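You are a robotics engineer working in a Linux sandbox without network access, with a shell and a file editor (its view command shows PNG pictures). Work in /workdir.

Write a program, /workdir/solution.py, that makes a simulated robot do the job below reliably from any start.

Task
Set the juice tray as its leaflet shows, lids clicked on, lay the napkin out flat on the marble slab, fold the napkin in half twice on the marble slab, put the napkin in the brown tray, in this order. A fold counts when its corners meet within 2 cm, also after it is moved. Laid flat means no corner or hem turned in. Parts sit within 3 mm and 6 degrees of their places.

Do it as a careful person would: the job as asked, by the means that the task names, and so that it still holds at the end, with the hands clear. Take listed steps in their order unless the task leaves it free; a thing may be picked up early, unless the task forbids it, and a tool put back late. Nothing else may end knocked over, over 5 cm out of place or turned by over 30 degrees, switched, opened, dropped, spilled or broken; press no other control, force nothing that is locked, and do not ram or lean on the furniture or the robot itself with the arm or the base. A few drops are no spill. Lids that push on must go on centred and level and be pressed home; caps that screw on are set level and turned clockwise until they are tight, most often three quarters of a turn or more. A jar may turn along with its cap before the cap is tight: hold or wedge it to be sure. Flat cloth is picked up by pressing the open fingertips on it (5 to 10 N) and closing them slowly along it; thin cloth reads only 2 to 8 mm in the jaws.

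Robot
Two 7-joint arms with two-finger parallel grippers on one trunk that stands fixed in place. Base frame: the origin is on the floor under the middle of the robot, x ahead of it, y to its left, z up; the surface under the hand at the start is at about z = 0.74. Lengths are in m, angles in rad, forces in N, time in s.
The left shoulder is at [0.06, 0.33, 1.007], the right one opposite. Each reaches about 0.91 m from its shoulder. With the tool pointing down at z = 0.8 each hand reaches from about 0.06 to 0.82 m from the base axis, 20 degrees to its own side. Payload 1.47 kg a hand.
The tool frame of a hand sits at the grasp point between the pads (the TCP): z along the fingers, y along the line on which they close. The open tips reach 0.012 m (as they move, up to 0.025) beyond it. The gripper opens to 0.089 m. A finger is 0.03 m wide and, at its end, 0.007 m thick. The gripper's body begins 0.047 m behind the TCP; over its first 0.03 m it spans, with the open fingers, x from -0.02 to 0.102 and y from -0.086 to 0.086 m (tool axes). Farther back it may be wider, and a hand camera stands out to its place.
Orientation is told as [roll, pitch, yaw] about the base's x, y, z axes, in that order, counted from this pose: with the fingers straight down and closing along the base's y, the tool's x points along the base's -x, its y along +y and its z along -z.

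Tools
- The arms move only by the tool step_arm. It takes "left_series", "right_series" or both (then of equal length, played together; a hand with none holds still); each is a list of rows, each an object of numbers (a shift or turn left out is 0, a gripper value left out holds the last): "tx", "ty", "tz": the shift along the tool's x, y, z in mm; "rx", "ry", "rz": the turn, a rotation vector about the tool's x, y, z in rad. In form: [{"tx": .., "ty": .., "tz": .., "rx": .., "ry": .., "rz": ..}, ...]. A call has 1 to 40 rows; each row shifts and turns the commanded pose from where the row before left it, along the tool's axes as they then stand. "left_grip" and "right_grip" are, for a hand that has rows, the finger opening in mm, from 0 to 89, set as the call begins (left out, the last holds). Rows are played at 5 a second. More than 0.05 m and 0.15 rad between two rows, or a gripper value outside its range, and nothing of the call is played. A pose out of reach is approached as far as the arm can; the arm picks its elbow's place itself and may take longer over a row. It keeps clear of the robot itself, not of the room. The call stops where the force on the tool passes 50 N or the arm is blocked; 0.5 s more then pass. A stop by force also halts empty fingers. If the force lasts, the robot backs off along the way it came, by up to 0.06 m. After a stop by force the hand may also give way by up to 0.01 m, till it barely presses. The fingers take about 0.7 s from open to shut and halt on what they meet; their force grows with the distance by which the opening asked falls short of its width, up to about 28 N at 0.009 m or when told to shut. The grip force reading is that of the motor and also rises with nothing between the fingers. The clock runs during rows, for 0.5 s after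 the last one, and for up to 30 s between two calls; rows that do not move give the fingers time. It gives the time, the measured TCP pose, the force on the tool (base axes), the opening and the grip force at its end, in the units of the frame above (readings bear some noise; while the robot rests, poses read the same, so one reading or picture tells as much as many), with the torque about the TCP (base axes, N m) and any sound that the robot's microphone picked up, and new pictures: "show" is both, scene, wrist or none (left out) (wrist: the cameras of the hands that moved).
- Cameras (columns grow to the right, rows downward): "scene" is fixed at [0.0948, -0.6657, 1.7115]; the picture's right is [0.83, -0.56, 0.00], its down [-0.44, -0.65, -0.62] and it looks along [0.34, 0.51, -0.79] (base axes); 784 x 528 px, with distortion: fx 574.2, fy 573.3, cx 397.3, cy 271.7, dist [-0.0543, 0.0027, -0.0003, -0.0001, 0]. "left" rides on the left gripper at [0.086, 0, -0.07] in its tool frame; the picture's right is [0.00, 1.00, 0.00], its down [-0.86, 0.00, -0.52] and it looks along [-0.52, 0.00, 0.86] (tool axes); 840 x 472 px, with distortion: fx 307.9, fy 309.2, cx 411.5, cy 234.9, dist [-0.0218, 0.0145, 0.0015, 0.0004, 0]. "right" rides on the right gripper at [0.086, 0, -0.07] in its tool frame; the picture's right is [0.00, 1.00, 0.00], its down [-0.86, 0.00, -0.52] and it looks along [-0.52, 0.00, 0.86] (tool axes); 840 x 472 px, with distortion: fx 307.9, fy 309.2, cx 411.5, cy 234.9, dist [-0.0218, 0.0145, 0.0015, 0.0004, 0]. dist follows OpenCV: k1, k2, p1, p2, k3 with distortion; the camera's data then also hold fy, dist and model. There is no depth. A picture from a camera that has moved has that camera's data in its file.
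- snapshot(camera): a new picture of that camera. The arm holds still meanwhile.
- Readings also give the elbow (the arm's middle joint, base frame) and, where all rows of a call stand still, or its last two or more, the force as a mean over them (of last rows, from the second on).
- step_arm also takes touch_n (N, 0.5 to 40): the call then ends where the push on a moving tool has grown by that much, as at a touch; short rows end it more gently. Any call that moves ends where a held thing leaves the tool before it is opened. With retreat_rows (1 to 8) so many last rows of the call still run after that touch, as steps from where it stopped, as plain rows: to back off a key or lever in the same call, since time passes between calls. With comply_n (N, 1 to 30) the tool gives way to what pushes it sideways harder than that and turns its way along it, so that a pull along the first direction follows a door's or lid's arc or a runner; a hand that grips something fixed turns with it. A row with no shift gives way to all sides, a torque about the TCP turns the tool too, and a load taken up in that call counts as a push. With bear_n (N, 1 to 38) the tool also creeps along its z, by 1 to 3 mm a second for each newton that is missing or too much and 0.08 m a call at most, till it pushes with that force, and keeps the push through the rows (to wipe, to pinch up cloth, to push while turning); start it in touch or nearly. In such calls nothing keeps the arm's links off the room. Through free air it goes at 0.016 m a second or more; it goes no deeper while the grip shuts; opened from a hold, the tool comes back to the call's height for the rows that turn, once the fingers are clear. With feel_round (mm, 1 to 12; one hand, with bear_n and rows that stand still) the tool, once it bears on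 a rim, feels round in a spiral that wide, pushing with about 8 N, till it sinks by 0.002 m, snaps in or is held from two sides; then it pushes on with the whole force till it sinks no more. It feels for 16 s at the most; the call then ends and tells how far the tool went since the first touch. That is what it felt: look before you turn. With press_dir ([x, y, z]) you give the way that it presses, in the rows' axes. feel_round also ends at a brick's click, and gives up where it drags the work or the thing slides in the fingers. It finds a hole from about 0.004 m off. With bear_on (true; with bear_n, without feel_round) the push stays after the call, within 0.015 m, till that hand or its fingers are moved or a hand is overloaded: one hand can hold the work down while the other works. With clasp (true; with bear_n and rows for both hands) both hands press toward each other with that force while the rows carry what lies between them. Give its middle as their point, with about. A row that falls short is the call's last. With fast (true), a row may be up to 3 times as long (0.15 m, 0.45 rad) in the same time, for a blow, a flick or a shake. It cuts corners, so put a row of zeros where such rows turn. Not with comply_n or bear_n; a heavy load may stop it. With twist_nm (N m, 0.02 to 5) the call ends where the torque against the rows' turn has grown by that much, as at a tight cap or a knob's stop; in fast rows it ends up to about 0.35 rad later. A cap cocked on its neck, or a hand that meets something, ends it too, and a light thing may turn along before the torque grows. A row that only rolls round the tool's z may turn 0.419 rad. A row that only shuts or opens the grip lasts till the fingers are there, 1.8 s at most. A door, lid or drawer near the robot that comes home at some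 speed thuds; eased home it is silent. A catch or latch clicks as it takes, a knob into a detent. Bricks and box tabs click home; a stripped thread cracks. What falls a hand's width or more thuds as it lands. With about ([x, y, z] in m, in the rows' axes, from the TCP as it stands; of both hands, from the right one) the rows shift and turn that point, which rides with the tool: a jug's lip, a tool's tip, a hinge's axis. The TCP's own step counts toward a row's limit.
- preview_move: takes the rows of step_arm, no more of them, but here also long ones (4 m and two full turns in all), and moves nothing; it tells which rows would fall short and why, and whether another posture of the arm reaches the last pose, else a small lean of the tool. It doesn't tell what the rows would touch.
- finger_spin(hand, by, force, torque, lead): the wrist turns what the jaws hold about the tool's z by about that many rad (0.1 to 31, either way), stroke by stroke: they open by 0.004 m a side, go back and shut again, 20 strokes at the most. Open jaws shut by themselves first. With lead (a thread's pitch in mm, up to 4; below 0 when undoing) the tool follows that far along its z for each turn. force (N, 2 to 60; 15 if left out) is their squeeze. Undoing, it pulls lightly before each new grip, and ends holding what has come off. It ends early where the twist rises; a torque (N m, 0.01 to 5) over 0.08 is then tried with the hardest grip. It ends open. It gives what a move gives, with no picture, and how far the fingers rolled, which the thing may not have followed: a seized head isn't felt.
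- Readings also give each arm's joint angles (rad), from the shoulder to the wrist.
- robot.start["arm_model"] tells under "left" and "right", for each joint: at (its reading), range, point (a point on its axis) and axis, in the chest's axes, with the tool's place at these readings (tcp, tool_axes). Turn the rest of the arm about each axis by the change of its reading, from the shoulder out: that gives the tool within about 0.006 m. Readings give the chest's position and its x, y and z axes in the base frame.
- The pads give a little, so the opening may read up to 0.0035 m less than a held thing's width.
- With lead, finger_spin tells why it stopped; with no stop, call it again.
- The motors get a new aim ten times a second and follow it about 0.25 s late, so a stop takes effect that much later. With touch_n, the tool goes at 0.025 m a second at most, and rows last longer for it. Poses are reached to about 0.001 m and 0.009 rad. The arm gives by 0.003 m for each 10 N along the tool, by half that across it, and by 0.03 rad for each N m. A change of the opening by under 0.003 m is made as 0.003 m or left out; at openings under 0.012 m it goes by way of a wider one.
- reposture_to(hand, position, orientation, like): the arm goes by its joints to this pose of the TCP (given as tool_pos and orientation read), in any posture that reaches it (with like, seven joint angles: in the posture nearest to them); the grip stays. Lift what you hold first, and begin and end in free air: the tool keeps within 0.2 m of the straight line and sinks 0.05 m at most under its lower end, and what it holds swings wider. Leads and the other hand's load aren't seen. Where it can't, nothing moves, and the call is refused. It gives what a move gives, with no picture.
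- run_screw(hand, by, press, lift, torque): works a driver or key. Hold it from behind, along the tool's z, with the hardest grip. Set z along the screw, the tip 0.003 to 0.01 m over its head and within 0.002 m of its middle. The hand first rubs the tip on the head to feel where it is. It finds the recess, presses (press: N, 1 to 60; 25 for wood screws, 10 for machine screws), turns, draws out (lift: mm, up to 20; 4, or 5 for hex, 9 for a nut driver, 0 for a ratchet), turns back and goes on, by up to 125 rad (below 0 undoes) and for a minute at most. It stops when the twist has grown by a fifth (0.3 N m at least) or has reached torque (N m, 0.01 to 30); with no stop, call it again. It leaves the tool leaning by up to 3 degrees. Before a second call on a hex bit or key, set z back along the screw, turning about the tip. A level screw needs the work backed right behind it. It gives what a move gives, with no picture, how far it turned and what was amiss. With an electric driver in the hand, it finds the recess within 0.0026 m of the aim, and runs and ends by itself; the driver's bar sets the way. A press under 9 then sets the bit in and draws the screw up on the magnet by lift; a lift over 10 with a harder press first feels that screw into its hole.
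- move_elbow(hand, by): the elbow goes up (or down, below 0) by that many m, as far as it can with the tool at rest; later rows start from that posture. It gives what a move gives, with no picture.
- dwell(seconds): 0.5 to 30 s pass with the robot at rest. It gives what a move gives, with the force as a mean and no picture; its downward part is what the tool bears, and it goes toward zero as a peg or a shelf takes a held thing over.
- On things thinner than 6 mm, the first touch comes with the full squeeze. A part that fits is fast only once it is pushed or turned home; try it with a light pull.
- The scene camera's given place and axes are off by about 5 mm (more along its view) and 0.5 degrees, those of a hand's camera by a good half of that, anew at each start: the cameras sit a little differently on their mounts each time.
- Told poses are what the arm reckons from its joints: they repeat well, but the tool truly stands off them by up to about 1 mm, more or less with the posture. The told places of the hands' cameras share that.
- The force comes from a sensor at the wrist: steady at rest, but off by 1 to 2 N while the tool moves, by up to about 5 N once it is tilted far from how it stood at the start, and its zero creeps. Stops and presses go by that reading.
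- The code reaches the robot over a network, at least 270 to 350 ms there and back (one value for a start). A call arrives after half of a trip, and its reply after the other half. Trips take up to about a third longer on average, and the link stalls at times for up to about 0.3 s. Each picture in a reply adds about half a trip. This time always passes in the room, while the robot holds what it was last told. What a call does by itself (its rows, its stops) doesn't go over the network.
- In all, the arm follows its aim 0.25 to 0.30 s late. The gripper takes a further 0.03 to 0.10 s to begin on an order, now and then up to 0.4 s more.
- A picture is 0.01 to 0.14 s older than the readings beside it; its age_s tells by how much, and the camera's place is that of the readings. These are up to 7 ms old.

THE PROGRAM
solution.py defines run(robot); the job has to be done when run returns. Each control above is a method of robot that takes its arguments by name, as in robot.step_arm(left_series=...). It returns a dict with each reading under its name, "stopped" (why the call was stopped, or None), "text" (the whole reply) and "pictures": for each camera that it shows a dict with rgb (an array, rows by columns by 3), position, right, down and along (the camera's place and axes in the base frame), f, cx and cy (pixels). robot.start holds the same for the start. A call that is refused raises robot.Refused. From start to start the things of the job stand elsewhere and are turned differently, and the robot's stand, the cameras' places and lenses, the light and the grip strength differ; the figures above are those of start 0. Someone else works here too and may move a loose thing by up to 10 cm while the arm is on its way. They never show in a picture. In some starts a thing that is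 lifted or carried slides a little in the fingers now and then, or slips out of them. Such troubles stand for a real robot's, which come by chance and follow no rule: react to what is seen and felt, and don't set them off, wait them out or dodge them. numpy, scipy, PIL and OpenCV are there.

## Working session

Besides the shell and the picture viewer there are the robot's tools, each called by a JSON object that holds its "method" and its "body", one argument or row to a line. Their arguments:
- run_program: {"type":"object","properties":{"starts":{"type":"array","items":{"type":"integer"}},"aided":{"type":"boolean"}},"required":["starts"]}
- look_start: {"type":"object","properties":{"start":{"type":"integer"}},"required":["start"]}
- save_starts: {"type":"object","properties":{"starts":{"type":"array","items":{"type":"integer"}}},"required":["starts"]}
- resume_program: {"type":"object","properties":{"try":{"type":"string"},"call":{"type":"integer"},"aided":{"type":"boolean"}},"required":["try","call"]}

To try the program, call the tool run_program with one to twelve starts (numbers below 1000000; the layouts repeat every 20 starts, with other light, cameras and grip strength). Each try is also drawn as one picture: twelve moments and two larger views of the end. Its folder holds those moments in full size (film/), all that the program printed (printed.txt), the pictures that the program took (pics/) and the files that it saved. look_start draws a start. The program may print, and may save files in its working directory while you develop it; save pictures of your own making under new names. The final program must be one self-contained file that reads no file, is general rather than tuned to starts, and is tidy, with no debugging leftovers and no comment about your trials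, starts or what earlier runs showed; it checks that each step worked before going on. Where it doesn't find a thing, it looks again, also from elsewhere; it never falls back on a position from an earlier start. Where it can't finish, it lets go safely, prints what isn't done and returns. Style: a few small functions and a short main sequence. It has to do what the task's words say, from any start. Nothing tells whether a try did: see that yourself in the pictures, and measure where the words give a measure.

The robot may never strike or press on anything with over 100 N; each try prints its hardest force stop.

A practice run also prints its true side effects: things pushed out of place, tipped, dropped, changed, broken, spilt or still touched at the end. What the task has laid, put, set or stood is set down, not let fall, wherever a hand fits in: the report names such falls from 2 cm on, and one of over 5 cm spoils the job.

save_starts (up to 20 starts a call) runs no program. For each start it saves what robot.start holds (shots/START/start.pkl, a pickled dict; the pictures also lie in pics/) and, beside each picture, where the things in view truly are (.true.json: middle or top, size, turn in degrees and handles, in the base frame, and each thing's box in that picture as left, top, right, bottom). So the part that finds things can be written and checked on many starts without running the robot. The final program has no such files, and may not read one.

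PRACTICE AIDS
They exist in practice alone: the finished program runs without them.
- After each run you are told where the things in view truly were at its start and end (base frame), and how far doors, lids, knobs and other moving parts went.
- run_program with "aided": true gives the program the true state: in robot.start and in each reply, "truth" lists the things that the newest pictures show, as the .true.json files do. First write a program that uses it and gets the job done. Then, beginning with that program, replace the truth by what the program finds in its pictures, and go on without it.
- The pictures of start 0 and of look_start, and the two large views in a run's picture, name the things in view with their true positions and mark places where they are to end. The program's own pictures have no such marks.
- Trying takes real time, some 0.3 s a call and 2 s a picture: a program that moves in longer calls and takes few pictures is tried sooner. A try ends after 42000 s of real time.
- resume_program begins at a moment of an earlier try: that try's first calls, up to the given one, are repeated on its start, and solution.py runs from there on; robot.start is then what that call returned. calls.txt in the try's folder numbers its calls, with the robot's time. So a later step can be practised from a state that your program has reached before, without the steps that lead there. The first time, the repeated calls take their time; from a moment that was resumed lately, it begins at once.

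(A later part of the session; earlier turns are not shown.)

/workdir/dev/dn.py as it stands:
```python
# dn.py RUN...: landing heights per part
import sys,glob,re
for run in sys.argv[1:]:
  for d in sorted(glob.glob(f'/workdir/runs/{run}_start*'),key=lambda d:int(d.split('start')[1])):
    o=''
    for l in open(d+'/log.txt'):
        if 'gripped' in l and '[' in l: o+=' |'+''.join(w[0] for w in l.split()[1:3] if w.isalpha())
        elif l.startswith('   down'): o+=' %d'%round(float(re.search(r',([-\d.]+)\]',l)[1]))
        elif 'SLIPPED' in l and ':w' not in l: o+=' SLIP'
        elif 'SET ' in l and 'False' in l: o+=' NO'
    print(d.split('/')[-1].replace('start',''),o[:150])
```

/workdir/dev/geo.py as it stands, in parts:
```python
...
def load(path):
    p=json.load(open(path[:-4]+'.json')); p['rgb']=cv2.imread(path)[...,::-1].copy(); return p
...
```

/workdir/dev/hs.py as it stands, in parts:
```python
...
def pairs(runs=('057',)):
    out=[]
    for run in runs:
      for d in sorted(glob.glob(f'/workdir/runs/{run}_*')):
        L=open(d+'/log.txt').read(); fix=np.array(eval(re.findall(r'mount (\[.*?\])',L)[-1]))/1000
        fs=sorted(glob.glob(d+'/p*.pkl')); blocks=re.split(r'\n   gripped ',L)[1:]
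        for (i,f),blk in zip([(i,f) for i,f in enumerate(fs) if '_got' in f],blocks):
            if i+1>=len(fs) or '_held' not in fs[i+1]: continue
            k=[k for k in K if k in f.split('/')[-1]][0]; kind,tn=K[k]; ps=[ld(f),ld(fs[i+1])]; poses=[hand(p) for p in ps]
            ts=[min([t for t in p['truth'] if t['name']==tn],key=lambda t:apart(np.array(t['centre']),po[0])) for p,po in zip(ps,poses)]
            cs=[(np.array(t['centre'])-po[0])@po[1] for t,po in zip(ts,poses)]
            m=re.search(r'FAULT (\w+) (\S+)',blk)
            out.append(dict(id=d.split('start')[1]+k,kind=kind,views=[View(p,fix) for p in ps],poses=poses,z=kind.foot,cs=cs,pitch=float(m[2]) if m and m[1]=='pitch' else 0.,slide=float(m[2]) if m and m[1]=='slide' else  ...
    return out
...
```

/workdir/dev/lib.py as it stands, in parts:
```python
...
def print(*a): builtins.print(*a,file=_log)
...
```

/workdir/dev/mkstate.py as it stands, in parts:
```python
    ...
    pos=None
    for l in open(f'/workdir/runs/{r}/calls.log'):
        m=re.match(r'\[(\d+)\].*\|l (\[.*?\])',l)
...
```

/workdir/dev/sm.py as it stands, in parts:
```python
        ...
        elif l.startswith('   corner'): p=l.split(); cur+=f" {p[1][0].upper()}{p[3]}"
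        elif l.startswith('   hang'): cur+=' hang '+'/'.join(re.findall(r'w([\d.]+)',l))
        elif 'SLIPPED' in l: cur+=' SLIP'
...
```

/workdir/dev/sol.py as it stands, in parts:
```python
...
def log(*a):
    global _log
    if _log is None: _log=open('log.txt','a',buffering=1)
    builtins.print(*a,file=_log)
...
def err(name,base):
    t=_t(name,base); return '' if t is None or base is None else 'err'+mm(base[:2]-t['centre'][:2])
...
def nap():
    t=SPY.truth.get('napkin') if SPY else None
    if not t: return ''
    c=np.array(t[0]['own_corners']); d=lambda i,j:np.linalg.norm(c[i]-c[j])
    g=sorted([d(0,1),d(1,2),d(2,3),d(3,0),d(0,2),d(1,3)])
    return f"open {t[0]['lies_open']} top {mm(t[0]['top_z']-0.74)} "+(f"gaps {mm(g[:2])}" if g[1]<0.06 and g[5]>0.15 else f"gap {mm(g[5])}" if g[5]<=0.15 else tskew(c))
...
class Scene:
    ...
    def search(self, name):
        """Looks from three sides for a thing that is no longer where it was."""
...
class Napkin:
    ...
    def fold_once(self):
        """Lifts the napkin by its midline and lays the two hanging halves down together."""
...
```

View /workdir/dev/m1.png

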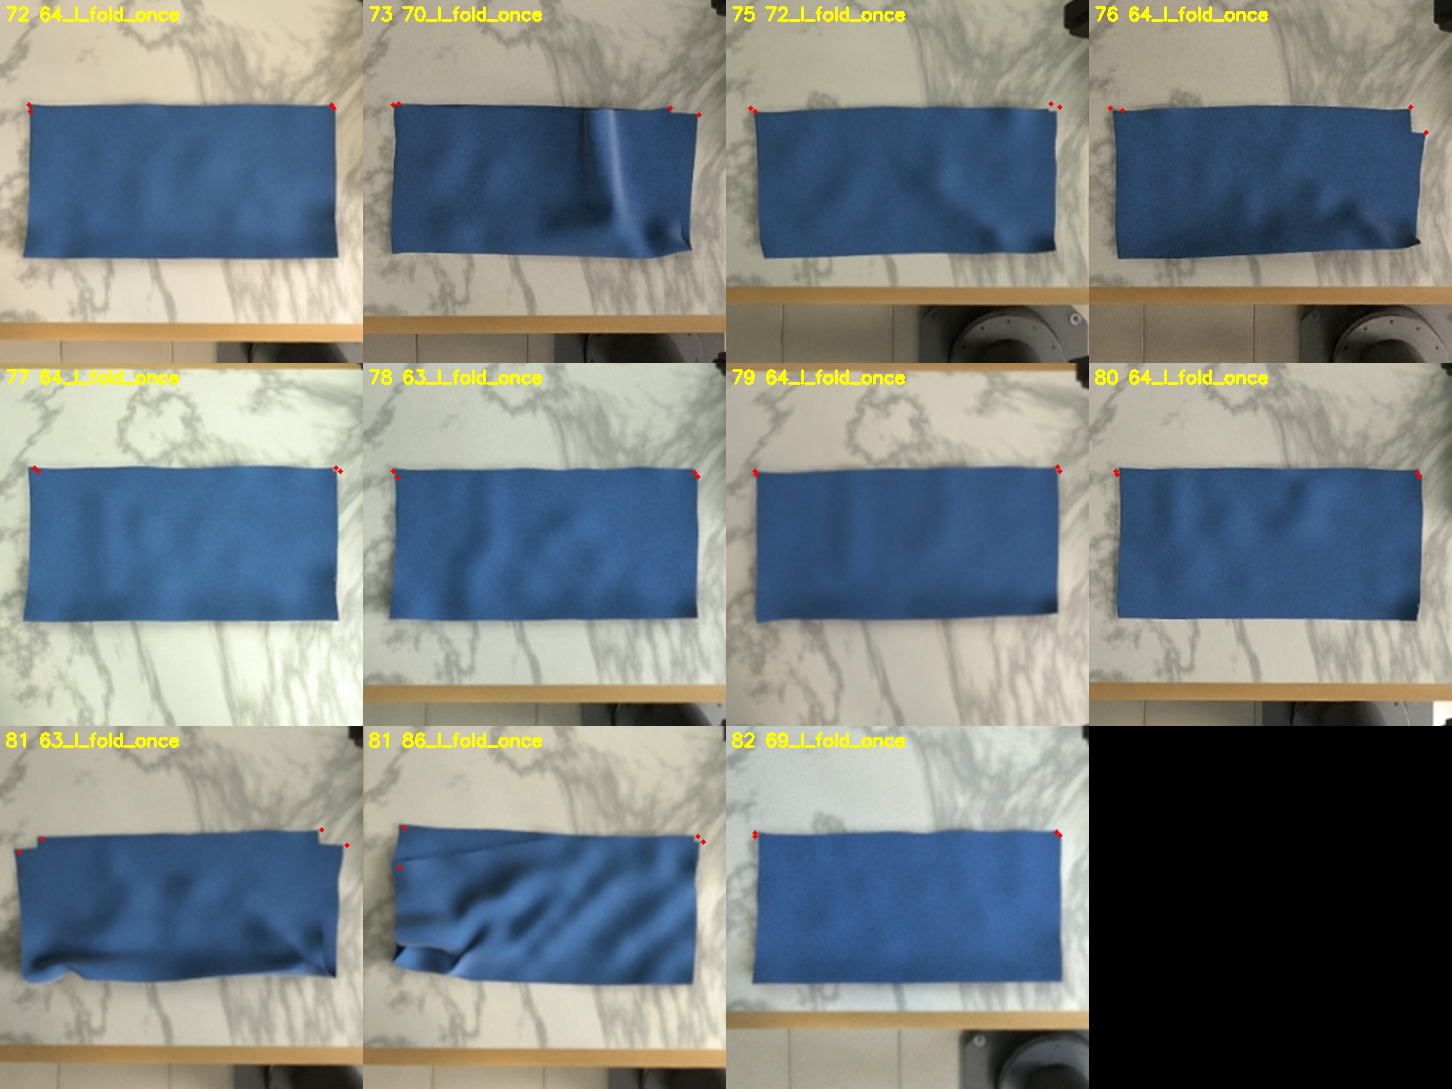

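```bash
cd /workdir; cat > dev/fo.py <<'E'
# fo.py RUN start picno: calls between the picture before and picture picno
import sys,re
d=f'/workdir/runs/{sys.argv[1]}_start{sys.argv[2]}'; n=int(sys.argv[3]); L=open(d+'/calls.log').read().split('\n')
a=[i for i,l in enumerate(L) if f'pic p{n-1:03d}' in l][0]; b=[i for i,l in enumerate(L) if f'pic p{n:03d}' in l][0]
for l in L[a+1:b][:int(sys.argv[4]) if len(sys.argv)>4 else 99]: print(re.sub(r' W\d+$','',l).replace(', ',',')[:170])
E
for x in "73 70" "76 64" "81 63" "81 86" "72 64"; do echo "== $x"; python dev/fo.py 059 $x 16 | tail -n +3 | grep -v reposture; done
```

```text
== 73 70
[292] t=588  |l [447,284,771] F[0.0,-0.2,0.2] w38.0 g0 |r [453,71,770] F[-0.1,-0.3,0.1] w38.0 g0  
[293] t=590 bear_n=8 |l [449,284,766] F[-2.4,0.4,9.0] w38.5 g1 |r [454,71,766] F[-1.4,-1.0,8.7] w38.5 g1  
[294] t=592 bear_n=8 |l [449,284,766] F[0.2,0.0,6.2] w3.1 g1 |r [454,72,766] F[-0.5,1.3,7.4] w5.2 g3  
[295] t=598  |l [448,284,766] F[-0.3,-0.6,5.8] w2.1 g27 |r [454,72,766] F[-0.6,1.3,7.4] w5.2 g3  
[296] t=600 bear_n=3 |r [454,72,767] F[0.6,1.1,4.3] w8.8 g0  
[297] t=606  |r [454,71,766] F[-0.1,0.6,4.0] w2.1 g11  
[298] t=607 bear_n=3 |r [454,72,766] F[-0.1,0.5,3.4] w5.7 g0  
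[299] t=609  |r [454,71,766] F[-0.3,0.7,3.3] w1.6 g27  
[300] t=611  |l [447,284,783] F[-0.2,-1.8,0.0] w2.1 g27 |r [453,70,785] F[-0.2,1.4,0.1] w1.6 g26  
[301] t=614  |l [576,283,909] F[-0.5,-1.0,-0.3] w2.1 g27 |r [576,69,908] F[-0.3,0.9,0.1] w1.6 g27  
[302] t=619  |l [368,282,778] F[0.0,-0.6,0.6] w2.1 g27 FLIP[-0.4,-0.2,0.6,3.0,-0.0,-0.0,1.8] |r [362,68,774] F[0.2,0.0,0.1] w1.6 g27  
[303] t=620  |l [368,282,778] F[0.1,-0.2,0.8] w20.0 g0 FLIP[-0.4,-0.2,0.6,3.0,-0.0,-0.0,1.9] |r [362,68,774] F[0.2,-0.5,0.2] w19.5 g0  
[304] t=624  |l [375,284,966] F[0.0,0.1,-0.2] w20.0 g0 |r [374,69,964] F[-0.5,0.2,-0.2] w19.5 g0  
== 76 64
[277] t=522  |l [495,336,771] F[0.2,0.4,0.9] w37.6 g0 |r [505,124,772] F[-0.4,-0.4,-0.3] w38.0 g0  
[278] t=524 bear_n=8 |l [497,336,766] F[-0.3,0.0,7.4] w38.0 g0 |r [505,124,766] F[-0.6,-2.0,8.5] w38.4 g1  
[279] t=527 bear_n=8 |l [497,336,766] F[-0.6,-1.1,7.3] w2.3 g2 |r [505,126,767] F[-0.3,1.2,7.4] w4.9 g4  
[280] t=533  |l [497,336,766] F[-0.5,-1.4,7.4] w1.9 g28 |r [505,126,767] F[-0.2,1.3,7.4] w4.9 g3  
[281] t=534 bear_n=3 |r [505,126,767] F[0.0,1.1,3.7] w8.0 g0  
[282] t=536  |r [504,126,767] F[-0.3,1.2,3.3] w1.9 g16  
[283] t=538  |l [496,336,783] F[0.7,-2.4,0.0] w1.9 g28 |r [504,124,783] F[-0.2,2.0,-0.2] w1.9 g28  
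[284] t=541  |l [592,332,909] F[0.4,-2.9,0.1] w1.9 g28 |r [590,117,910] F[-0.4,2.7,-0.3] w1.9 g28  
[285] t=545  |l [382,333,778] F[0.5,-3.1,0.4] w1.9 g28 FLIP[0.2,-0.1,-0.2,3.0,0.3,-0.1,1.4] |r [381,120,777] F[0.2,2.7,0.2] w1.5 g28  
[286] t=548  |l [383,334,778] F[0.2,0.1,0.0] w20.1 g0 FLIP[0.3,-0.1,-0.2,3.0,0.3,-0.1,1.4] |r [379,119,775] F[0.1,-0.4,0.2] w19.8 g0  
[287] t=552  |l [391,334,964] F[0.1,-0.1,0.6] w20.1 g0 |r [391,119,964] F[-0.3,0.1,-0.5] w19.8 g0  
[290] t=559  |l [512,226,1000] F[0.2,-0.1,0.4] w20.1 g0  
== 81 63
[274] t=536  |l [450,382,771] F[0.3,-0.3,0.1] w38.5 g0 |r [454,170,771] F[0.1,-0.2,-0.4] w38.0 g0  
[275] t=538 bear_n=8 |l [451,382,766] F[-0.9,-1.2,8.3] w38.5 g1 |r [455,172,766] F[-0.2,-0.7,7.6] w38.5 g0  
[276] t=540 bear_n=8 |l [452,382,767] F[-0.3,-0.8,7.6] w4.5 g0 |r [456,172,767] F[-0.4,-0.7,7.6] w4.5 g0  
[277] t=542  |l [452,382,767] F[-0.6,-1.2,8.0] w2.0 g28 |r [456,172,767] F[0.9,1.3,6.8] w1.5 g28  
[278] t=543  |l [450,382,783] F[0.1,-0.8,0.0] w2.0 g28 |r [455,170,781] F[0.1,0.7,-0.2] w1.5 g28  
[279] t=546  |l [575,381,909] F[0.0,-0.4,0.0] w2.0 g28 |r [572,165,909] F[0.3,0.3,-0.2] w1.5 g29  
[280] t=551  |l [367,382,778] F[0.1,-0.4,0.0] w2.0 g28 FLIP[0.1,-0.1,-0.1,3.0,1.0,0.0,0.6] |r [362,168,775] F[0.6,0.2,-0.5] w1.5 g28  
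[281] t=552  |l [368,382,778] F[0.1,-0.2,0.0] w20.0 g0 FLIP[0.1,-0.1,-0.1,3.0,1.0,0.0,0.6] |r [361,168,775] F[0.7,-0.1,-0.6] w19.5 g0  
[282] t=556  |l [375,381,965] F[0.3,-0.4,-0.3] w20.0 g0 |r [374,169,964] F[0.4,0.1,-0.4] w19.5 g0  
[285] t=561  |l [464,275,1000] F[0.1,-0.3,0.1] w20.0 g0  
[286] t=563  |l [415,178,1012] F[0.1,-0.4,-0.3] w88.7 g0  
== 81 86
[509] t=1020  |l [449,376,771] F[0.5,-0.1,0.0] w37.5 g0 |r [449,164,772] F[-0.2,0.4,0.5] w38.0 g0  
[510] t=1022 bear_n=8 |l [450,375,766] F[-1.4,-0.7,8.4] w38.0 g1 |r [450,165,766] F[0.2,-0.4,8.3] w38.5 g0  
[511] t=1024 bear_n=8 |l [451,375,767] F[-0.4,-0.8,8.3] w3.2 g6 |r [450,165,767] F[-0.1,0.0,7.9] w4.5 g0  
[512] t=1030  |l [451,375,767] F[-0.4,-0.9,8.1] w3.2 g6 |r [450,165,767] F[-0.3,-0.2,7.7] w2.0 g28  
[513] t=1032 bear_n=3 |l [450,375,767] F[0.8,-0.5,2.5] w6.5 g0  
[514] t=1033  |l [450,375,768] F[0.4,-1.3,3.5] w1.5 g25  
[515] t=1035  |l [449,374,785] F[0.2,-3.4,-0.3] w1.5 g25 |r [448,164,781] F[-0.1,2.8,0.3] w2.0 g28  
[516] t=1038  |l [575,378,908] F[0.1,-3.6,-0.1] w1.5 g26 |r [572,165,910] F[0.1,3.5,-0.2] w2.0 g28  
[517] t=1042  |l [368,382,778] F[0.4,-4.3,0.0] w1.5 g25 FLIP[0.3,-0.2,-0.3,3.0,0.8,-0.0,0.7] |r [364,169,777] F[0.4,3.9,-0.5] w2.0 g28  
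[518] t=1045  |l [368,382,777] F[0.2,-0.4,-0.2] w19.5 g0 FLIP[0.3,-0.2,-0.3,3.0,0.8,-0.0,0.7] |r [363,167,775] F[0.2,0.0,-0.4] w20.0 g0  
[519] t=1048  |l [375,381,965] F[0.5,-0.8,0.0] w19.5 g0 |r [374,167,964] F[0.2,0.4,-0.2] w20.0 g0  
[522] t=1055  |l [464,274,1000] F[0.3,-0.4,0.0] w19.5 g0  
== 72 64
[278] t=519  |l [450,333,770] F[0.3,0.1,0.0] w38.4 g0 |r [457,119,771] F[-0.5,-0.2,-0.1] w38.0 g0  
[279] t=521 bear_n=8 |l [451,333,766] F[-1.1,0.3,8.0] w38.8 g1 |r [458,120,766] F[-0.8,-1.8,9.0] w38.4 g0  
[280] t=527 bear_n=8 |l [452,332,767] F[-0.2,-0.6,7.9] w3.4 g0 |r [458,121,767] F[-0.9,-1.2,8.9] w4.2 g0  
[281] t=528  |l [452,333,767] F[0.1,-0.5,7.3] w1.9 g28 |r [458,121,766] F[-0.6,-0.7,8.7] w1.9 g28  
[282] t=531  |l [450,333,783] F[0.2,0.2,-0.2] w1.9 g28 |r [457,119,780] F[0.0,-0.1,0.0] w1.9 g28  
[283] t=534  |l [575,331,910] F[0.0,0.0,-0.1] w1.9 g28 |r [573,116,910] F[0.0,-0.1,0.1] w1.9 g28  
[284] t=538  |l [368,331,779] F[0.3,-0.5,-0.1] w1.9 g28 FLIP[-0.1,-0.2,0.3,3.0,0.5,0.0,1.3] |r [363,116,776] F[-2.0,0.2,0.1] w1.9 g28  
[285] t=540  |l [368,331,779] F[0.0,0.1,0.0] w20.1 g0 FLIP[-0.1,-0.2,0.3,3.0,0.5,0.0,1.3] |r [362,117,776] F[-2.1,0.2,-0.2] w20.1 g0  
[286] t=543  |l [375,331,966] F[0.0,0.7,0.1] w20.1 g0 |r [375,118,966] F[-0.4,-0.4,0.6] w20.1 g0  
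[289] t=549  |l [464,224,1000] F[0.3,0.2,-0.1] w20.1 g0  
[290] t=551  |l [415,128,1013] F[-0.6,-0.6,-0.3] w88.9 g0  
```

```bash
cd /workdir; cat > dev/f1.py <<'E'
# f1.py RUN...: readings of every first fold
import sys,re,glob
for run in sys.argv[1:]:
  for d in sorted(glob.glob(f'/workdir/runs/{run}_start*'),key=lambda d:int(d.split('start')[1])):
    L=open(d+'/calls.log').read().split('\n'); G=open(d+'/log.txt').read()
    for b,l in enumerate(L):
        m=re.search(r'pic (p\d+)_l_fold_once',l)
        if not m: continue
        a=max(i for i in range(b) if ' pic ' in L[i]); S=[x for x in L[a:b]]
        i0=[i for i,x in enumerate(S) if 'bear_n=8' in x]
        if len(i0)<2: continue
        S=S[i0[1]:]; re_=''.join(re.search(r'\|(\w)',x)[1] if x.count('|')==1 else 'B' for x in S if 'bear_n=3' in x)
        up=[i for i,x in enumerate(S) if re.search(r'\|l \[\d+,\d+,90\d',x) or re.search(r'\|l \[\d+,\d+,91\d',x)]
        if not up: continue
        f=lambda x:'/'.join(re.findall(r' w([\d.]+)',x)); t=lambda x:re.findall(r'F\[[^,]*, ([^,]*),',x)[-1]
        g=re.search(r'SHEET p%d fold_once.*?top (\d+) (.*)'%int(m[1][1:]),G)
        print(d.split('/')[-1].replace('start',''),'half',f(S[0]),'regrip',re_ or '-','lift',f(S[up[0]-1]),f(S[up[0]]),f(S[up[0]+1]),'T',t(S[up[0]-1]),t(S[up[0]]),t(S[up[0]+1]),'h',g[1],g[2][:16])
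E
python dev/f1.py 053 055 059
```

```text
053_40 half 5.7/3.6 regrip - lift 2.1/2.1 2.1/2.1 2.1/2.1 T -0.3 -0.3 -0.3 h 14 gaps [15,16]
053_41 half 4.4/4.8 regrip - lift 2.0/2.0 2.0/2.0 2.0/2.0 T -0.3 -0.1 0.3 h 16 gaps [7,8]
053_42 half 3.6/3.6 regrip - lift 2.0/2.0 2.0/2.0 2.0/2.0 T -0.1 0.2 -0.1 h 15 gaps [4,7]
053_43 half 4.7/3.5 regrip - lift 2.0/2.0 2.0/2.0 2.0/2.0 T -0.2 -0.3 -0.1 h 16 gaps [5,8]
053_44 half 3.6/3.6 regrip - lift 2.1/2.1 2.1/2.1 2.1/2.1 T 0.1 0.5 1.1 h 16 gaps [3,14]
053_45 half 4.2/2.7 regrip r lift 1.9/1.9 1.9/1.9 1.9/1.9 T 0.3 0.5 -0.1 h 13 gaps [4,9]
053_46 half 2.8/4.0 regrip - lift 1.9/1.9 1.9/1.9 1.9/1.9 T -0.3 0.0 0.0 h 15 gaps [8,9]
053_47 half 3.9/3.6 regrip - lift 2.0/2.0 2.0/2.0 2.0/2.0 T 0.1 0.1 -0.1 h 15 gaps [6,6]
053_48 half 4.4/4.4 regrip - lift 2.0/2.0 2.0/2.0 2.0/2.0 T -0.1 -0.3 0.3 h 15 gaps [7,7]
053_49 half 2.8/2.8 regrip - lift 2.0/2.0 2.0/2.0 2.0/2.0 T 0.4 0.3 0.6 h 15 gaps [8,9]
053_50 half 3.5/4.5 regrip - lift 2.0/2.0 2.0/2.0 2.0/2.0 T -0.1 0.0 0.4 h 12 gaps [5,8]
053_51 half 4.5/3.9 regrip - lift 2.1/2.1 2.1/2.1 2.1/2.1 T 0.2 0.0 -0.1 h 17 gaps [9,16]
055_66 half 3.9/3.9 regrip - lift 2.1/2.1 2.1/2.1 2.1/2.1 T 0.2 0.5 0.3 h 14 gaps [3,5] 
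055_67 half 4.6/3.8 regrip - lift 2.1/2.1 2.1/2.1 2.1/2.1 T -0.8 -0.5 -1.3 h 15 gaps [3,7] 
055_68 half 4.0/2.9 regrip - lift 2.0/2.0 2.0/2.0 2.0/2.0 T -0.2 0.1 -1.2 h 18 gaps [5,6] 
055_69 half 2.6/3.5 regrip - lift 1.9/1.6 1.9/1.6 1.9/1.6 T 0.4 1.9 2.0 h 24 gaps [4,9] 
055_70 half 3.7/2.7 regrip - lift 2.0/2.0 2.0/2.0 2.0/2.0 T 0.3 0.5 0.9 h 12 gaps [3,5] 
059_72 half 3.4/4.2 regrip - lift 1.9/1.9 1.9/1.9 1.9/1.9 T -0.1 -0.1 0.2 h 13 gaps [4,6] 
059_73 half 3.1/5.2 regrip rr lift 2.1/1.6 2.1/1.6 2.1/1.6 T 1.4 0.9 0.0 h 22 gaps [5,27] 
059_75 half 2.7/4.4 regrip - lift 2.0/2.0 2.0/2.0 2.0/2.0 T 2.2 2.9 2.8 h 16 gaps [5,9] 
059_76 half 2.3/4.9 regrip r lift 1.9/1.9 1.9/1.9 1.9/1.5 T 2.0 2.7 2.7 h 29 gaps [11,27] 
059_77 half 4.1/4.1 regrip - lift 1.9/1.9 1.9/1.9 1.9/1.9 T 0.4 0.2 0.4 h 13 gaps [4,5] 
059_78 half 3.0/3.0 regrip - lift 1.9/1.9 1.9/1.9 1.9/1.9 T 0.3 0.0 -0.1 h 16 gaps [5,7] 
059_79 half 4.4/4.4 regrip - lift 2.1/2.1 2.1/2.1 2.1/2.1 T 0.3 -0.2 -1.2 h 16 gaps [3,4] 
059_80 half 4.1/4.1 regrip - lift 2.0/2.0 2.0/2.0 2.0/2.0 T 1.1 1.8 1.3 h 11 gaps [3,5] 
059_81 half 4.5/4.5 regrip - lift 2.0/1.5 2.0/1.5 2.0/1.5 T 0.7 0.3 0.2 h 26 gaps [24,27] 
059_81 half 3.2/4.5 regrip l lift 1.5/2.0 1.5/2.0 1.5/2.0 T 2.8 3.5 3.9 h 25 gaps [7,37] 
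059_82 half 4.4/4.0 regrip - lift 2.1/2.1 2.1/2.1 2.1/2.1 T -0.3 0.9 0.5 h 13 gaps [3,4] 
```

```bash
cd /workdir; cat > dev/f2.py <<'E'
# f2.py RUN...: where the first fold's pinches lay on the napkin
import sys,re,glob,pickle,numpy as np
for run in sys.argv[1:]:
  for d in sorted(glob.glob(f'/workdir/runs/{run}_start*'),key=lambda d:int(d.split('start')[1])):
    L=open(d+'/calls.log').read().split('\n'); G=open(d+'/log.txt').read()
    for b,l in enumerate(L):
        m=re.search(r'pic (p\d+)_l_fold_once',l)
        if not m: continue
        a=max(i for i in range(b) if ' pic ' in L[i]); S=[x for x in L[a:b]]
        i0=[i for i,x in enumerate(S) if 'bear_n=8' in x]
        up=[i for i,x in enumerate(S) if re.search(r'\|l \[\d+,\d+,9[01]\d',x)]
        if len(i0)<2 or not up: continue
        t=[t for t in pickle.load(open(d+'/'+L[a].split()[-1]+'.pkl','rb'))['truth'] if t['name']=='napkin'][0]
        c=np.array(t['own_corners'])[:,:2]*1000; mid=c.mean(0); o=''
        P=np.array([[int(v) for v in p] for p in re.findall(r'\|\w \[(-?\d+),(-?\d+),(\d+)\]',S[i0[0]])])
        W=re.findall(r' w([\d.]+)',S[up[0]+1])
        for k,s in enumerate((1,-1)):
            f,n=c[np.argmax((c-mid)@(1,s))],c[np.argmax((c-mid)@(-1,s))]; u=(f-n)/np.linalg.norm(f-n); r=P[k,:2]-(f+n)/2
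            o+=f" |dx{r@u:5.1f} in{-s*(r@(-u[1],u[0])):3.0f} len{np.linalg.norm(f-n):4.0f} w{W[k]}"
        g=re.search(r'SHEET p%d fold_once.*?top (\d+) (.*)'%int(m[1][1:]),G)
        print(d.split('/')[-1].replace('start',''),o,'h',g[1],g[2][:14])
E
python dev/f2.py 053 055 059
```

```text
053_40  |dx -1.0 in 32 len 265 w2.1 |dx -0.1 in 31 len 274 w2.1 h 14 gaps [15,16]
053_41  |dx -0.2 in 30 len 272 w2.0 |dx -2.5 in 33 len 273 w2.0 h 16 gaps [7,8]
053_42  |dx -2.2 in 31 len 273 w2.0 |dx  1.4 in 31 len 271 w2.0 h 15 gaps [4,7]
053_43  |dx  0.7 in 29 len 272 w2.0 |dx  1.0 in 33 len 274 w2.0 h 16 gaps [5,8]
053_44  |dx  3.9 in 33 len 270 w2.1 |dx  2.7 in 32 len 267 w2.1 h 16 gaps [3,14]
053_45  |dx  0.8 in 29 len 272 w1.9 |dx -1.9 in 32 len 273 w1.9 h 13 gaps [4,9]
053_46  |dx  0.8 in 31 len 268 w1.9 |dx  2.6 in 32 len 275 w1.9 h 15 gaps [8,9]
053_47  |dx  2.8 in 32 len 274 w2.0 |dx  0.8 in 32 len 272 w2.0 h 15 gaps [6,6]
053_48  |dx  0.4 in 32 len 275 w2.0 |dx -2.4 in 32 len 271 w2.0 h 15 gaps [7,7]
053_49  |dx -0.1 in 31 len 271 w2.0 |dx  0.0 in 32 len 272 w2.0 h 15 gaps [8,9]
053_50  |dx  0.9 in 34 len 273 w2.0 |dx  0.0 in 32 len 276 w2.0 h 12 gaps [5,8]
053_51  |dx  0.1 in 32 len 271 w2.1 |dx  0.2 in 30 len 270 w2.1 h 17 gaps [9,16]
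055_66  |dx  1.2 in 31 len 274 w2.1 |dx  2.8 in 33 len 278 w2.1 h 14 gaps [3,5] 
055_67  |dx  1.9 in 33 len 275 w2.1 |dx  2.9 in 31 len 273 w2.1 h 15 gaps [3,7] 
055_68  |dx  4.3 in 28 len 272 w2.0 |dx  2.9 in 32 len 271 w2.0 h 18 gaps [5,6] 
055_69  |dx  3.9 in 33 len 274 w1.9 |dx  6.0 in 32 len 278 w1.6 h 24 gaps [4,9] 
055_70  |dx  2.9 in 31 len 275 w2.0 |dx  4.7 in 33 len 274 w2.0 h 12 gaps [3,5] 
059_72  |dx  0.0 in 33 len 274 w1.9 |dx  2.9 in 31 len 278 w1.9 h 13 gaps [4,6] 
059_73  |dx  2.4 in 31 len 272 w2.1 |dx  4.3 in 32 len 275 w1.6 h 22 gaps [5,27] 
059_75  |dx  3.0 in 32 len 272 w2.0 |dx  0.9 in 32 len 276 w2.0 h 16 gaps [5,9] 
059_76  |dx  2.0 in 32 len 272 w1.9 |dx  4.7 in 32 len 277 w1.5 h 29 gaps [11,27] 
059_77  |dx  0.7 in 31 len 275 w1.9 |dx  1.7 in 32 len 276 w1.9 h 13 gaps [4,5] 
059_78  |dx  2.6 in 31 len 273 w1.9 |dx  2.0 in 31 len 276 w1.9 h 16 gaps [5,7] 
059_79  |dx  2.3 in 32 len 276 w2.1 |dx  3.6 in 32 len 276 w2.1 h 16 gaps [3,4] 
059_80  |dx  2.9 in 31 len 272 w2.0 |dx  3.6 in 32 len 275 w2.0 h 11 gaps [3,5] 
059_81  |dx  5.9 in 31 len 276 w2.0 |dx  5.8 in 33 len 275 w1.5 h 26 gaps [24,27] 
059_81  |dx  7.8 in 31 len 271 w1.5 |dx  3.9 in 34 len 270 w2.0 h 25 gaps [7,37] 
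059_82  |dx  3.0 in 34 len 276 w2.1 |dx  2.8 in 30 len 277 w2.1 h 13 gaps [3,4] 
```

```bash
cd /workdir; python dev/dn.py 053 055 | cut -c1-110; cat > dev/ht.py <<'E'
# ht.py RUN starts: true in-hand centre at grip and at first check
import sys,glob,pickle,numpy as np,re
N={'shaker':'white spice shaker','orangecup':'orange juice cup','greencup':'green juice cup','orangelid':'orange cup lid','greenlid':'green cup lid'}
A=np.array([[0,1,0],[-0.857,0,-0.515],[-0.515,0,0.857]]).T
for s in sys.argv[2:]:
    o=s
    for fn in sorted(glob.glob(f'/workdir/runs/{sys.argv[1]}_start{s}/p*_r_[gh][oe]*.pkl')):
        k,n=re.search(r'_r_(got|held)(\w+)\.pkl',fn).groups()
        if n not in N: continue
        p=pickle.load(open(fn,'rb')); t=[t for t in p['truth'] if t['name']==N[n]]
        if not t: continue
        c=(np.array(t[0]['centre'])-p['position'])@np.array([p['right'],p['down'],p['along']]).T; c=A@c+(0.086,0,-0.07)
        o+=(f' |{n[0]}{n[-3]} ' if k=='got' else '>')+','.join('%.0f'%v for v in c*1000)
    print(o)
E
python dev/ht.py 059 72 73 78 80 81 82; for s in 74 83; do grep -n -B3 -A8 SLIPPED runs/059_start$s/log.txt | cut -c1-200; done
```

```text
053_40  |s 7 0 |oc 10 0 |gc 0 |ol 5 |gl 6 |fs 0 |ss 0
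053_41  |s 0 |oc 0 |gc 0 |ol 6 |gl 6 |fs 0 |ss 0
053_42  |s 0 |oc 0 |gc 0 |ol 1 |gl 1 |fs 0 |ss 0
053_43  |s 0 |oc 0 |gc 8 -1 |ol 5 |gl 6 |fs 1 |ss 0
053_44  |s 0 |oc 2 |gc 8 8 8 8 17 8 17 7 7 6 6 6 14 6 15 6 17 16 14 5 |ol 6 |gl 3 |fs 0 |ss 0
053_45  |s 0 |oc 0 |gc 0 |ol 1 |gl 5 |fs 0 |ss 1
053_46  |s 0 |oc 0 |gc 0 |ol 1 |gl 1 |fs 0 |ss 0
053_47  |s 11 3 |oc 9 0 |gc 0 |ol 2 |gl 1 |fs 0 |ss 0
053_48  |s 8 0 |oc 0 |gc 8 0 |ol 2 |gl 1 |fs 0 |ss 0
053_49  |s 0 |oc 0 |gc 0 |ol 1 |gl 5 |fs 0 |ss 0
053_50  |s 7 0 |oc 0 |gc 9 -1 |ol 2 |gl 6 |fs 0 |ss 0
053_51  |s 8 0 |oc 0 |gc 0 |ol 2 |gl 6 |fs 0 |ss 0
055_64  |s 0 |oc 0 |gc 0 |ol 2 |gl 6 |fs 0 |ss 0
055_65  |s 10 9 9 9 10 10 10 10 10 9 10 9 8 8 9 9 10 10 11 11 11 10 10 9 9 9 8 7 6 5 -5 NO
055_66  |s 7 0 |oc 0 |gc 10 0 |ol 6 |gl 6 |fs 0 |ss 0
055_67  |s 6 0 |oc 0 |gc 0 |ol 1 |gl 1 |fs 0 |ss 0
055_68  |s 0 |oc 0 |gc 0 |ol 5 |gl 6 |fs 0 |ss 0
055_69  |s 0 |oc 0 |gc 0 |ol 1 |gl 5 |fs 0 |ss 0
055_70  |s 6 0 |oc 0 |gc 0 |ol 2 |gl 5 |fs 0 |ss 0
055_71  |s 8 0 |oc 0 |gc -3 |ol 1 |gl SLIP NO |gl SLIP NO
72 |sk 0,2,24>-1,-0,24 |oc -0,-2,37>-1,-2,38 |gc -1,-3,37>-2,-1,38 |ol 4,-1,26>1,-0,27 |gl 1,1,26>-2,-0,26
73 |sk -4,0,24>-0,2,23 |oc 3,3,37>3,1,37 |gc 2,2,37>3,1,38 |ol -4,-1,26>-0,1,26 |gl 1,-2,27>3,1,26
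78 |sk -1,2,24>1,2,24 |oc -4,-1,38>-4,-1,38 |gc -1,-2,38>-1,-1,31 |ol 2,-1,26>-0,-1,26 |gl 3,1,26>-1,-1,26
80 |sk 1,-2,24>1,-2,25 |oc 4,-1,37>3,-2,37 |gc 4,-1,37>3,-2,37 |ol -3,1,26>-0,-2,26 |gl -4,-0,27>-2,-2,26
81 |sk -3,1,23>0,-0,23 |oc 1,2,36>2,1,37 |gc 2,2,36>3,1,37 |ol -2,1,26>1,1,26 |gl -3,1,26>1,1,27
82 |sk 3,0,24>1,-2,23 |oc -1,-3,37>-2,-2,37 |gc -2,-1,37>-2,-1,38 |ol 1,-2,27>-1,-2,27 |gl 3,-0,27>0,-1,27
17-   sight shaker 0.77 0.06 [0.1,0.6,0.0] err[1,-2]
18-   gripped shaker 30.0 [-0.4,-0.2,-0.1] room 34
19-[52] t=120  |r [362,-254,833] F[0.0, 0.4, 0.5] w0.0 g17 stopped in row 5 (right hand): the held thing left the tool; the commanded pose is now the measured one  W246
20:   SLIPPED shaker [362,-254,833]
21-   SET shaker False None true[335,-310,755] t90
22-   sight middle ring 0.76 0.0 [0.6,0.8,0.0] 
23-   sight shaker 0.14 0.08 [-9.6,9.7,0.0] err[17,66]
24-   choose shaker 0.21 [448,-198,740] err[113,112] [0.16 0.16]
25-   rings 1.21 [ 0.38  -0.196  0.746] [ 0.51  -0.196  0.746]
26-   choose shaker 0.2 [444,-192,740] err[109,118] [0.2 0.2]
27-   choose orange cup 0.46 [264,-52,740] err[2,-2] [0.09 0.18]
28-   choose green cup 0.3 [278,42,740] err[2,-2] [0.04 0.08]
53-   sight green lid 0.8 0.23 [-0.3,-0.1,0.0] err[-1,1]
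54-   gripped green lid 22.0 [0.1,0.2,0.1] room 35
55-[161] t=299  |r [318,-306,914] F[0.4, -0.3, 0.4] w0.0 g20 stopped in row 8 (right hand): the held thing left the tool; the commanded pose is now the measured one {'heard': 'thud'} W616
56:   SLIPPED green lid [318,-306,914]
57-[162] t=300  |r [318,-306,913] F[0.4, -0.1, -0.2] w20.0 g0  {'heard': 'thud, thud'} W618
58-   SET green lid False None true[496,-920,14] t0
59-   sight green cup 0.6 0.14 [-0.1,0.8,0.0] err[-1,2]
60-   sight green lid 0.04 0.74 [1.5,-0.8,0.0] err[-176,613]
61-   choose green lid 0.1 [394,-444,740] err[-102,476] [-0.03 -0.02]
62-   rings 0.54 [ 0.428 -0.238  0.746] [ 0.56  -0.238  0.746]
63-   choose green lid 0.16 [388,-456,740] err[-108,464] [-0.  0.]
64-   choose first straw 0.41 [550,-392,748] err[-1,1] [0.24 0.26]
```

```bash
cd /workdir/dev; cat > ih4.py <<'E'
import sys,glob,pickle,numpy as np,cv2
def ld(fn):
    p=pickle.load(open(fn,'rb')); return cv2.imdecode(p['rgb'],1)
rows=[]
for s,n in (('73','shaker'),('73','orangelid'),('81','greenlid')):
    a=ld(sorted(glob.glob(f'/workdir/runs/059_start{s}/p*got{n}.pkl'))[0]); b=ld(sorted(glob.glob(f'/workdir/runs/059_start{s}/p*held{n}.pkl'))[0])
    c=lambda im:cv2.resize(im[190:390,312:512],None,fx=2,fy=2,interpolation=cv2.INTER_CUBIC)
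    g=lambda im:cv2.cvtColor(c(im),cv2.COLOR_BGR2GRAY)
    rows.append(np.hstack([c(a),c(b),np.dstack([g(a),g(b),g(b)])]))
cv2.imwrite('m1.png',np.vstack(rows))
E
python ih4.py
```

```text
(no output)
```

View /workdir/dev/m1.png

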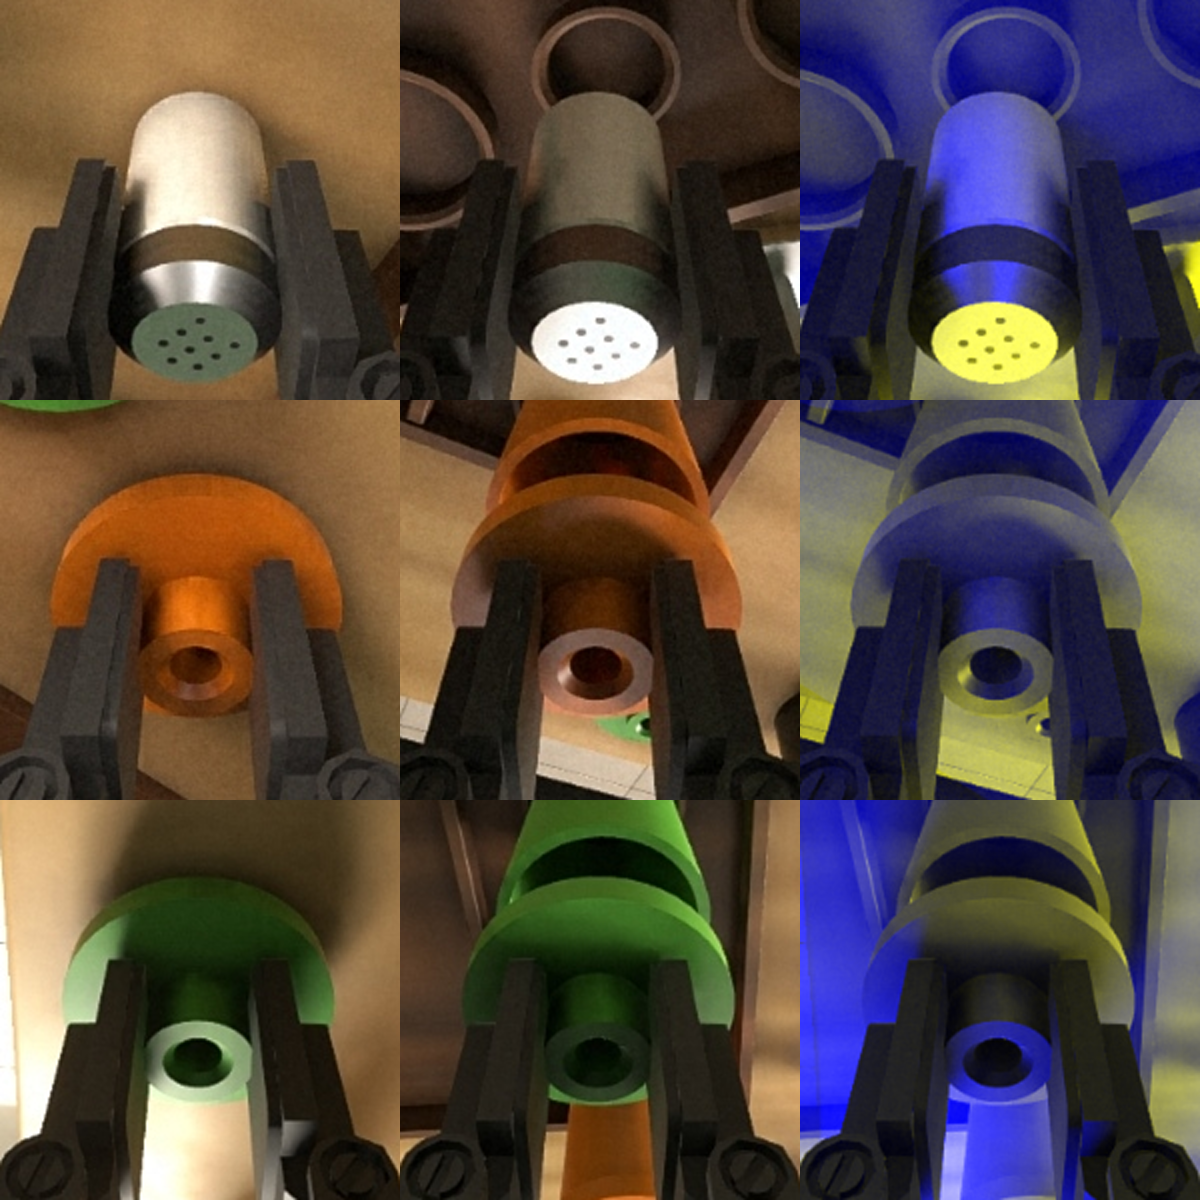

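```bash
cd /workdir; cat > dev/ih5.py <<'E'
import sys,glob,pickle,numpy as np,re
A=np.array([[0,1,0],[-0.857,0,-0.515],[-0.515,0,0.857]]).T
for s in sys.argv[2:]:
    d=f'runs/{sys.argv[1]}_start{s}'; L=open(d+'/calls.log').read().split('\n')
    for i,l in enumerate(L):
        if re.search(r'pic p\d+_r_(got|held)(shaker|orangelid)',l):
            p=pickle.load(open(d+'/'+l.split()[-1]+'.pkl','rb')); pos=np.array(eval(re.search(r'\|r (\[.*?\])',L[i-1])[1]))
            R=np.array([p['right'],p['down'],p['along']]).T@A.T
            print(s,l.split()[-1],'cam in tool',np.round((np.array(p['position'])*1000-pos)@R,1),'yaw',np.round(np.arctan2(-R[1,0],-R[0,0]),2),p.get('age_s'))
E
python dev/ih5.py 059 73 81; grep -E "held|gripped" runs/059_start73/log.txt | cut -c1-170 | head -12; cat dev/hs4.py | head -40
```

```text
73 p018_r_gotshaker cam in tool [ 88.1  -0.2 -69.9] yaw 0.39 0.029
73 p019_r_heldshaker cam in tool [ 84.4  -1.  -69.5] yaw -1.97 0.035
73 p042_r_gotorangelid cam in tool [ 87.6   0.6 -70.1] yaw 0.79 0.04
73 p043_r_heldorangelid cam in tool [ 84.1  -0.4 -69.5] yaw -2.74 0.051
81 p018_r_gotshaker cam in tool [ 87.8  -1.  -70.4] yaw -0.97 0.046
81 p019_r_heldshaker cam in tool [ 84.4   0.5 -69.2] yaw 2.32 0.044
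81 p036_r_gotorangelid cam in tool [ 88.2  -1.1 -69.4] yaw -1.22 0.053
81 p037_r_heldorangelid cam in tool [ 84.3  -1.1 -69.6] yaw 3.14 0.044
   gripped shaker 29.6 [0.1,0.1,0.1] room 35
   held shaker slide -2.8 pivot 0.0 fit [0.36 0.07 0.45] bias [0.4,-0.6,0.0,0.0] cerr[2,0,-3] t0
   gripped orange cup 53.3 [0.2,-0.2,0.2] room 35
   held orange cup slide 0.0 pivot 0.0 fit [0.4 0.4 0.4] bias [0.8,-0.9,-0.5,0.0] cerr[-1,-1,0] t1
   gripped green cup 53.3 [0.2,0.2,0.6] room 35
   held green cup slide 0.0 pivot 0.0 fit [0.51 0.51 0.51] bias [0.0,-0.9,-0.5,-15.0] cerr[-1,-1,0] t1
   gripped orange lid 21.3 [-0.1,-0.3,-0.2] room 27
   held orange lid slide -3.5 pivot 0.0 fit [0.27 0.17 0.33] bias [0.8,0.6,0.0,30.0] cerr[2,0,-3] t0
[145] t=295 bear_n=8 feel_round=5 |r [480,-290,865] F[0.4, -0.2, 0.5] w21.3 g27 stopped in row 3 (right hand): it sank and bears again, or is held from two sides; the com
   gripped green lid 21.3 [0.2,-0.2,0.2] room 35
   held green lid slide -1.4 pivot 0.0 fit [0.31 0.14 0.33] bias [0.0,0.9,1.0,30.0] cerr[-1,-1,-1] t1
   gripped first straw 8.1 [-0.3,0.1,-0.1] room 19
from hs import *
import time
class R:
    def __init__(s,q): s.q=q; s.i=0
    def pose(s,h): return s.q['poses'][s.i]
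    def look(s,h): return s.q['views'][s.i]
    def width(s,h): return 0.02
sol.in_truth=lambda h:''
rng=np.random.default_rng(0); o=[]; t=time.time()
for q in pairs(sys.argv[1].split(',') if sys.argv[1:] else ('057',)):
    r=R(q); pos,ax=q['poses'][0]; name=[n for n in LOOSE if LOOSE[n][0] is q['kind']][0]
    h=Hold(r,name,at(pos+ax@q['cs'][0]+rng.normal(0,0.0007,3),q['z'])); s0=h.seating.copy(); r.i=1; h.check(); d=h.seating-s0
    o.append((d[2]*1000-(q['cs'][1]-q['cs'][0])[2]*1000,d[3]-q['pitch'],d[2]*1000,q['pitch']))
o=np.array(o); print(o[:,0].round().astype(int),o[:,1].round(2),time.time()-t,len(o))
```

```bash
cd /workdir; cat > dev/ih6.py <<'E'
import sys,glob,pickle,numpy as np,re
np.set_printoptions(precision=1,suppress=True,linewidth=150)
for s in sys.argv[2:]:
  d=f'runs/{sys.argv[1]}_start{s}'; L=open(d+'/calls.log').read().split('\n')
  for h in 'lr':
    M=[];b=[];pos=None
    for l in L:
        m=re.search(r'\|%s (\[.*?\])'%h,l)
        if m: pos=np.array(eval(m[1]))
        if re.search(r'pic p\d+_%s_'%h,l):
            p=pickle.load(open(d+'/'+l.split()[-1]+'.pkl','rb')); R=np.array([p['right'],p['down'],p['along']]).T
            M.append(np.c_[R,np.eye(3)]); b.append(np.array(p['position'])*1000-pos)
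    M=np.concatenate(M); b=np.concatenate(b); x=np.linalg.lstsq(M,b,rcond=None)[0]; x0=np.linalg.lstsq(M[:,:3],b,rcond=None)[0]
    print(s,h,len(b)//3,'mount',x[:3],'base offset',x[3:],'res',(M@x-b).std().round(2),'without',(M[:,:3]@x0-b).std().round(2))
  print('   sight errs',np.mean([eval(e) for e in re.findall(r'sight .* 0\.[5-9]\d* .*err(\[.*\])',open(d+'/log.txt').read())],0))
E
python dev/ih6.py 059 72 73 76 78 81 82; python - <<'E'
import pickle,glob,numpy as np
from scipy.spatial.transform import Rotation as Ro
np.set_printoptions(precision=4,suppress=True,linewidth=150)
for f in sorted(glob.glob('/workdir/shots/*/start.pkl'))[:5]:
    s=pickle.load(open(f,'rb'))
    for h in ('left','right'):
        p=s['pictures'][h]; A=Ro.from_euler('xyz',s[h+'_orientation']).as_matrix()@np.diag([-1,1,-1]); R=np.array([p['right'],p['down'],p['along']]).T
        print(f.split('/')[-2],h,(np.array(p['position'])-s[h+'_tool_pos'])@A*1000,(A.T@R)[:,2],(A.T@R)[:,0])
print(p.keys())
E
```

```text
72 l 15 mount [  -0.3  -37.9 -104.2] base offset [-0.5 -0.4 -0.2] res 0.32 without 0.39
72 r 53 mount [   0.   -38.4 -103.2] base offset [ 1.7 -0.6  1.1] res 0.39 without 0.94
   sight errs [ 1.9 -0.6]
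73 l 38 mount [  -0.2  -37.8 -104.1] base offset [ 0.3  0.7 -0.5] res 0.45 without 0.48
73 r 63 mount [  -0.   -37.5 -104.8] base offset [-1.8 -0.8 -0.6] res 0.39 without 0.84
   sight errs [-1.9 -0.5]
76 l 16 mount [  -0.1  -37.6 -104.6] base offset [ 0.7  0.6 -0.7] res 0.3 without 0.43
76 r 53 mount [   0.2  -37.9 -104.2] base offset [-1.6 -0.1  0. ] res 0.36 without 0.7
   sight errs [-1.4 -0.4]
78 l 14 mount [  -0.   -37.4 -105. ] base offset [-0.7 -0.4 -1.5] res 0.37 without 0.49
78 r 53 mount [   0.1  -37.4 -105.3] base offset [ 1.9 -0.1 -1.2] res 0.4 without 0.95
   sight errs [ 1.8 -0.3]
81 l 33 mount [  -0.1  -37.6 -104.6] base offset [ 1.   0.3 -1. ] res 0.46 without 0.56
81 r 57 mount [   0.   -38.1 -103.6] base offset [-1.9  1.2  0.5] res 0.41 without 1.17
   sight errs [-1.8  1. ]
82 l 19 mount [   0.2  -37.2 -105.3] base offset [-0.6 -0.4 -1.3] res 0.35 without 0.45
82 r 54 mount [  -0.   -37.3 -105.1] base offset [ 1.5 -0.1 -1. ] res 0.37 without 0.75
   sight errs [ 2.  -0.5]
0 left [ 86.6237  -0.4    -69.247 ] [-0.5161 -0.0002  0.8566] [-0.0007  1.     -0.0002]
0 right [ 84.4   0.7 -69.5] [-0.5171 -0.0005  0.8559] [0.0004 1.     0.0008]
1 left [ 86.5  -0.8 -69.1] [-0.5171 -0.0024  0.856 ] [0.0011 1.     0.0034]
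1 right [ 84.098    1.0682 -69.2   ] [-0.5172 -0.0016  0.8559] [0.0015 1.     0.0028]
10 left [ 86.801   -0.4264 -69.3   ] [-0.5156 -0.0001  0.8568] [-0.0006  1.     -0.0003]
10 right [ 84.9      0.1602 -69.9005] [-0.5161  0.0018  0.8565] [ 0.0004  1.     -0.0019]
11 left [ 85.3387  -0.1825 -69.0292] [-0.5182 -0.      0.8553] [0.0004 1.     0.0003]
11 right [ 87.9   1.3 -69.6] [-0.5181 -0.0006  0.8553] [0.0002 1.     0.0008]
12 left [ 87.0604  -0.3978 -69.0752] [-0.517  -0.0008  0.856 ] [0.0001 1.     0.001 ]
12 right [ 83.8  -0.6 -69.3] [-0.5177 -0.0008  0.8557] [-0.0006  1.      0.0005]
dict_keys(['position', 'right', 'down', 'along', 'f', 'cx', 'cy', 'fy', 'dist', 'model', 'age_s', 'rgb'])
```

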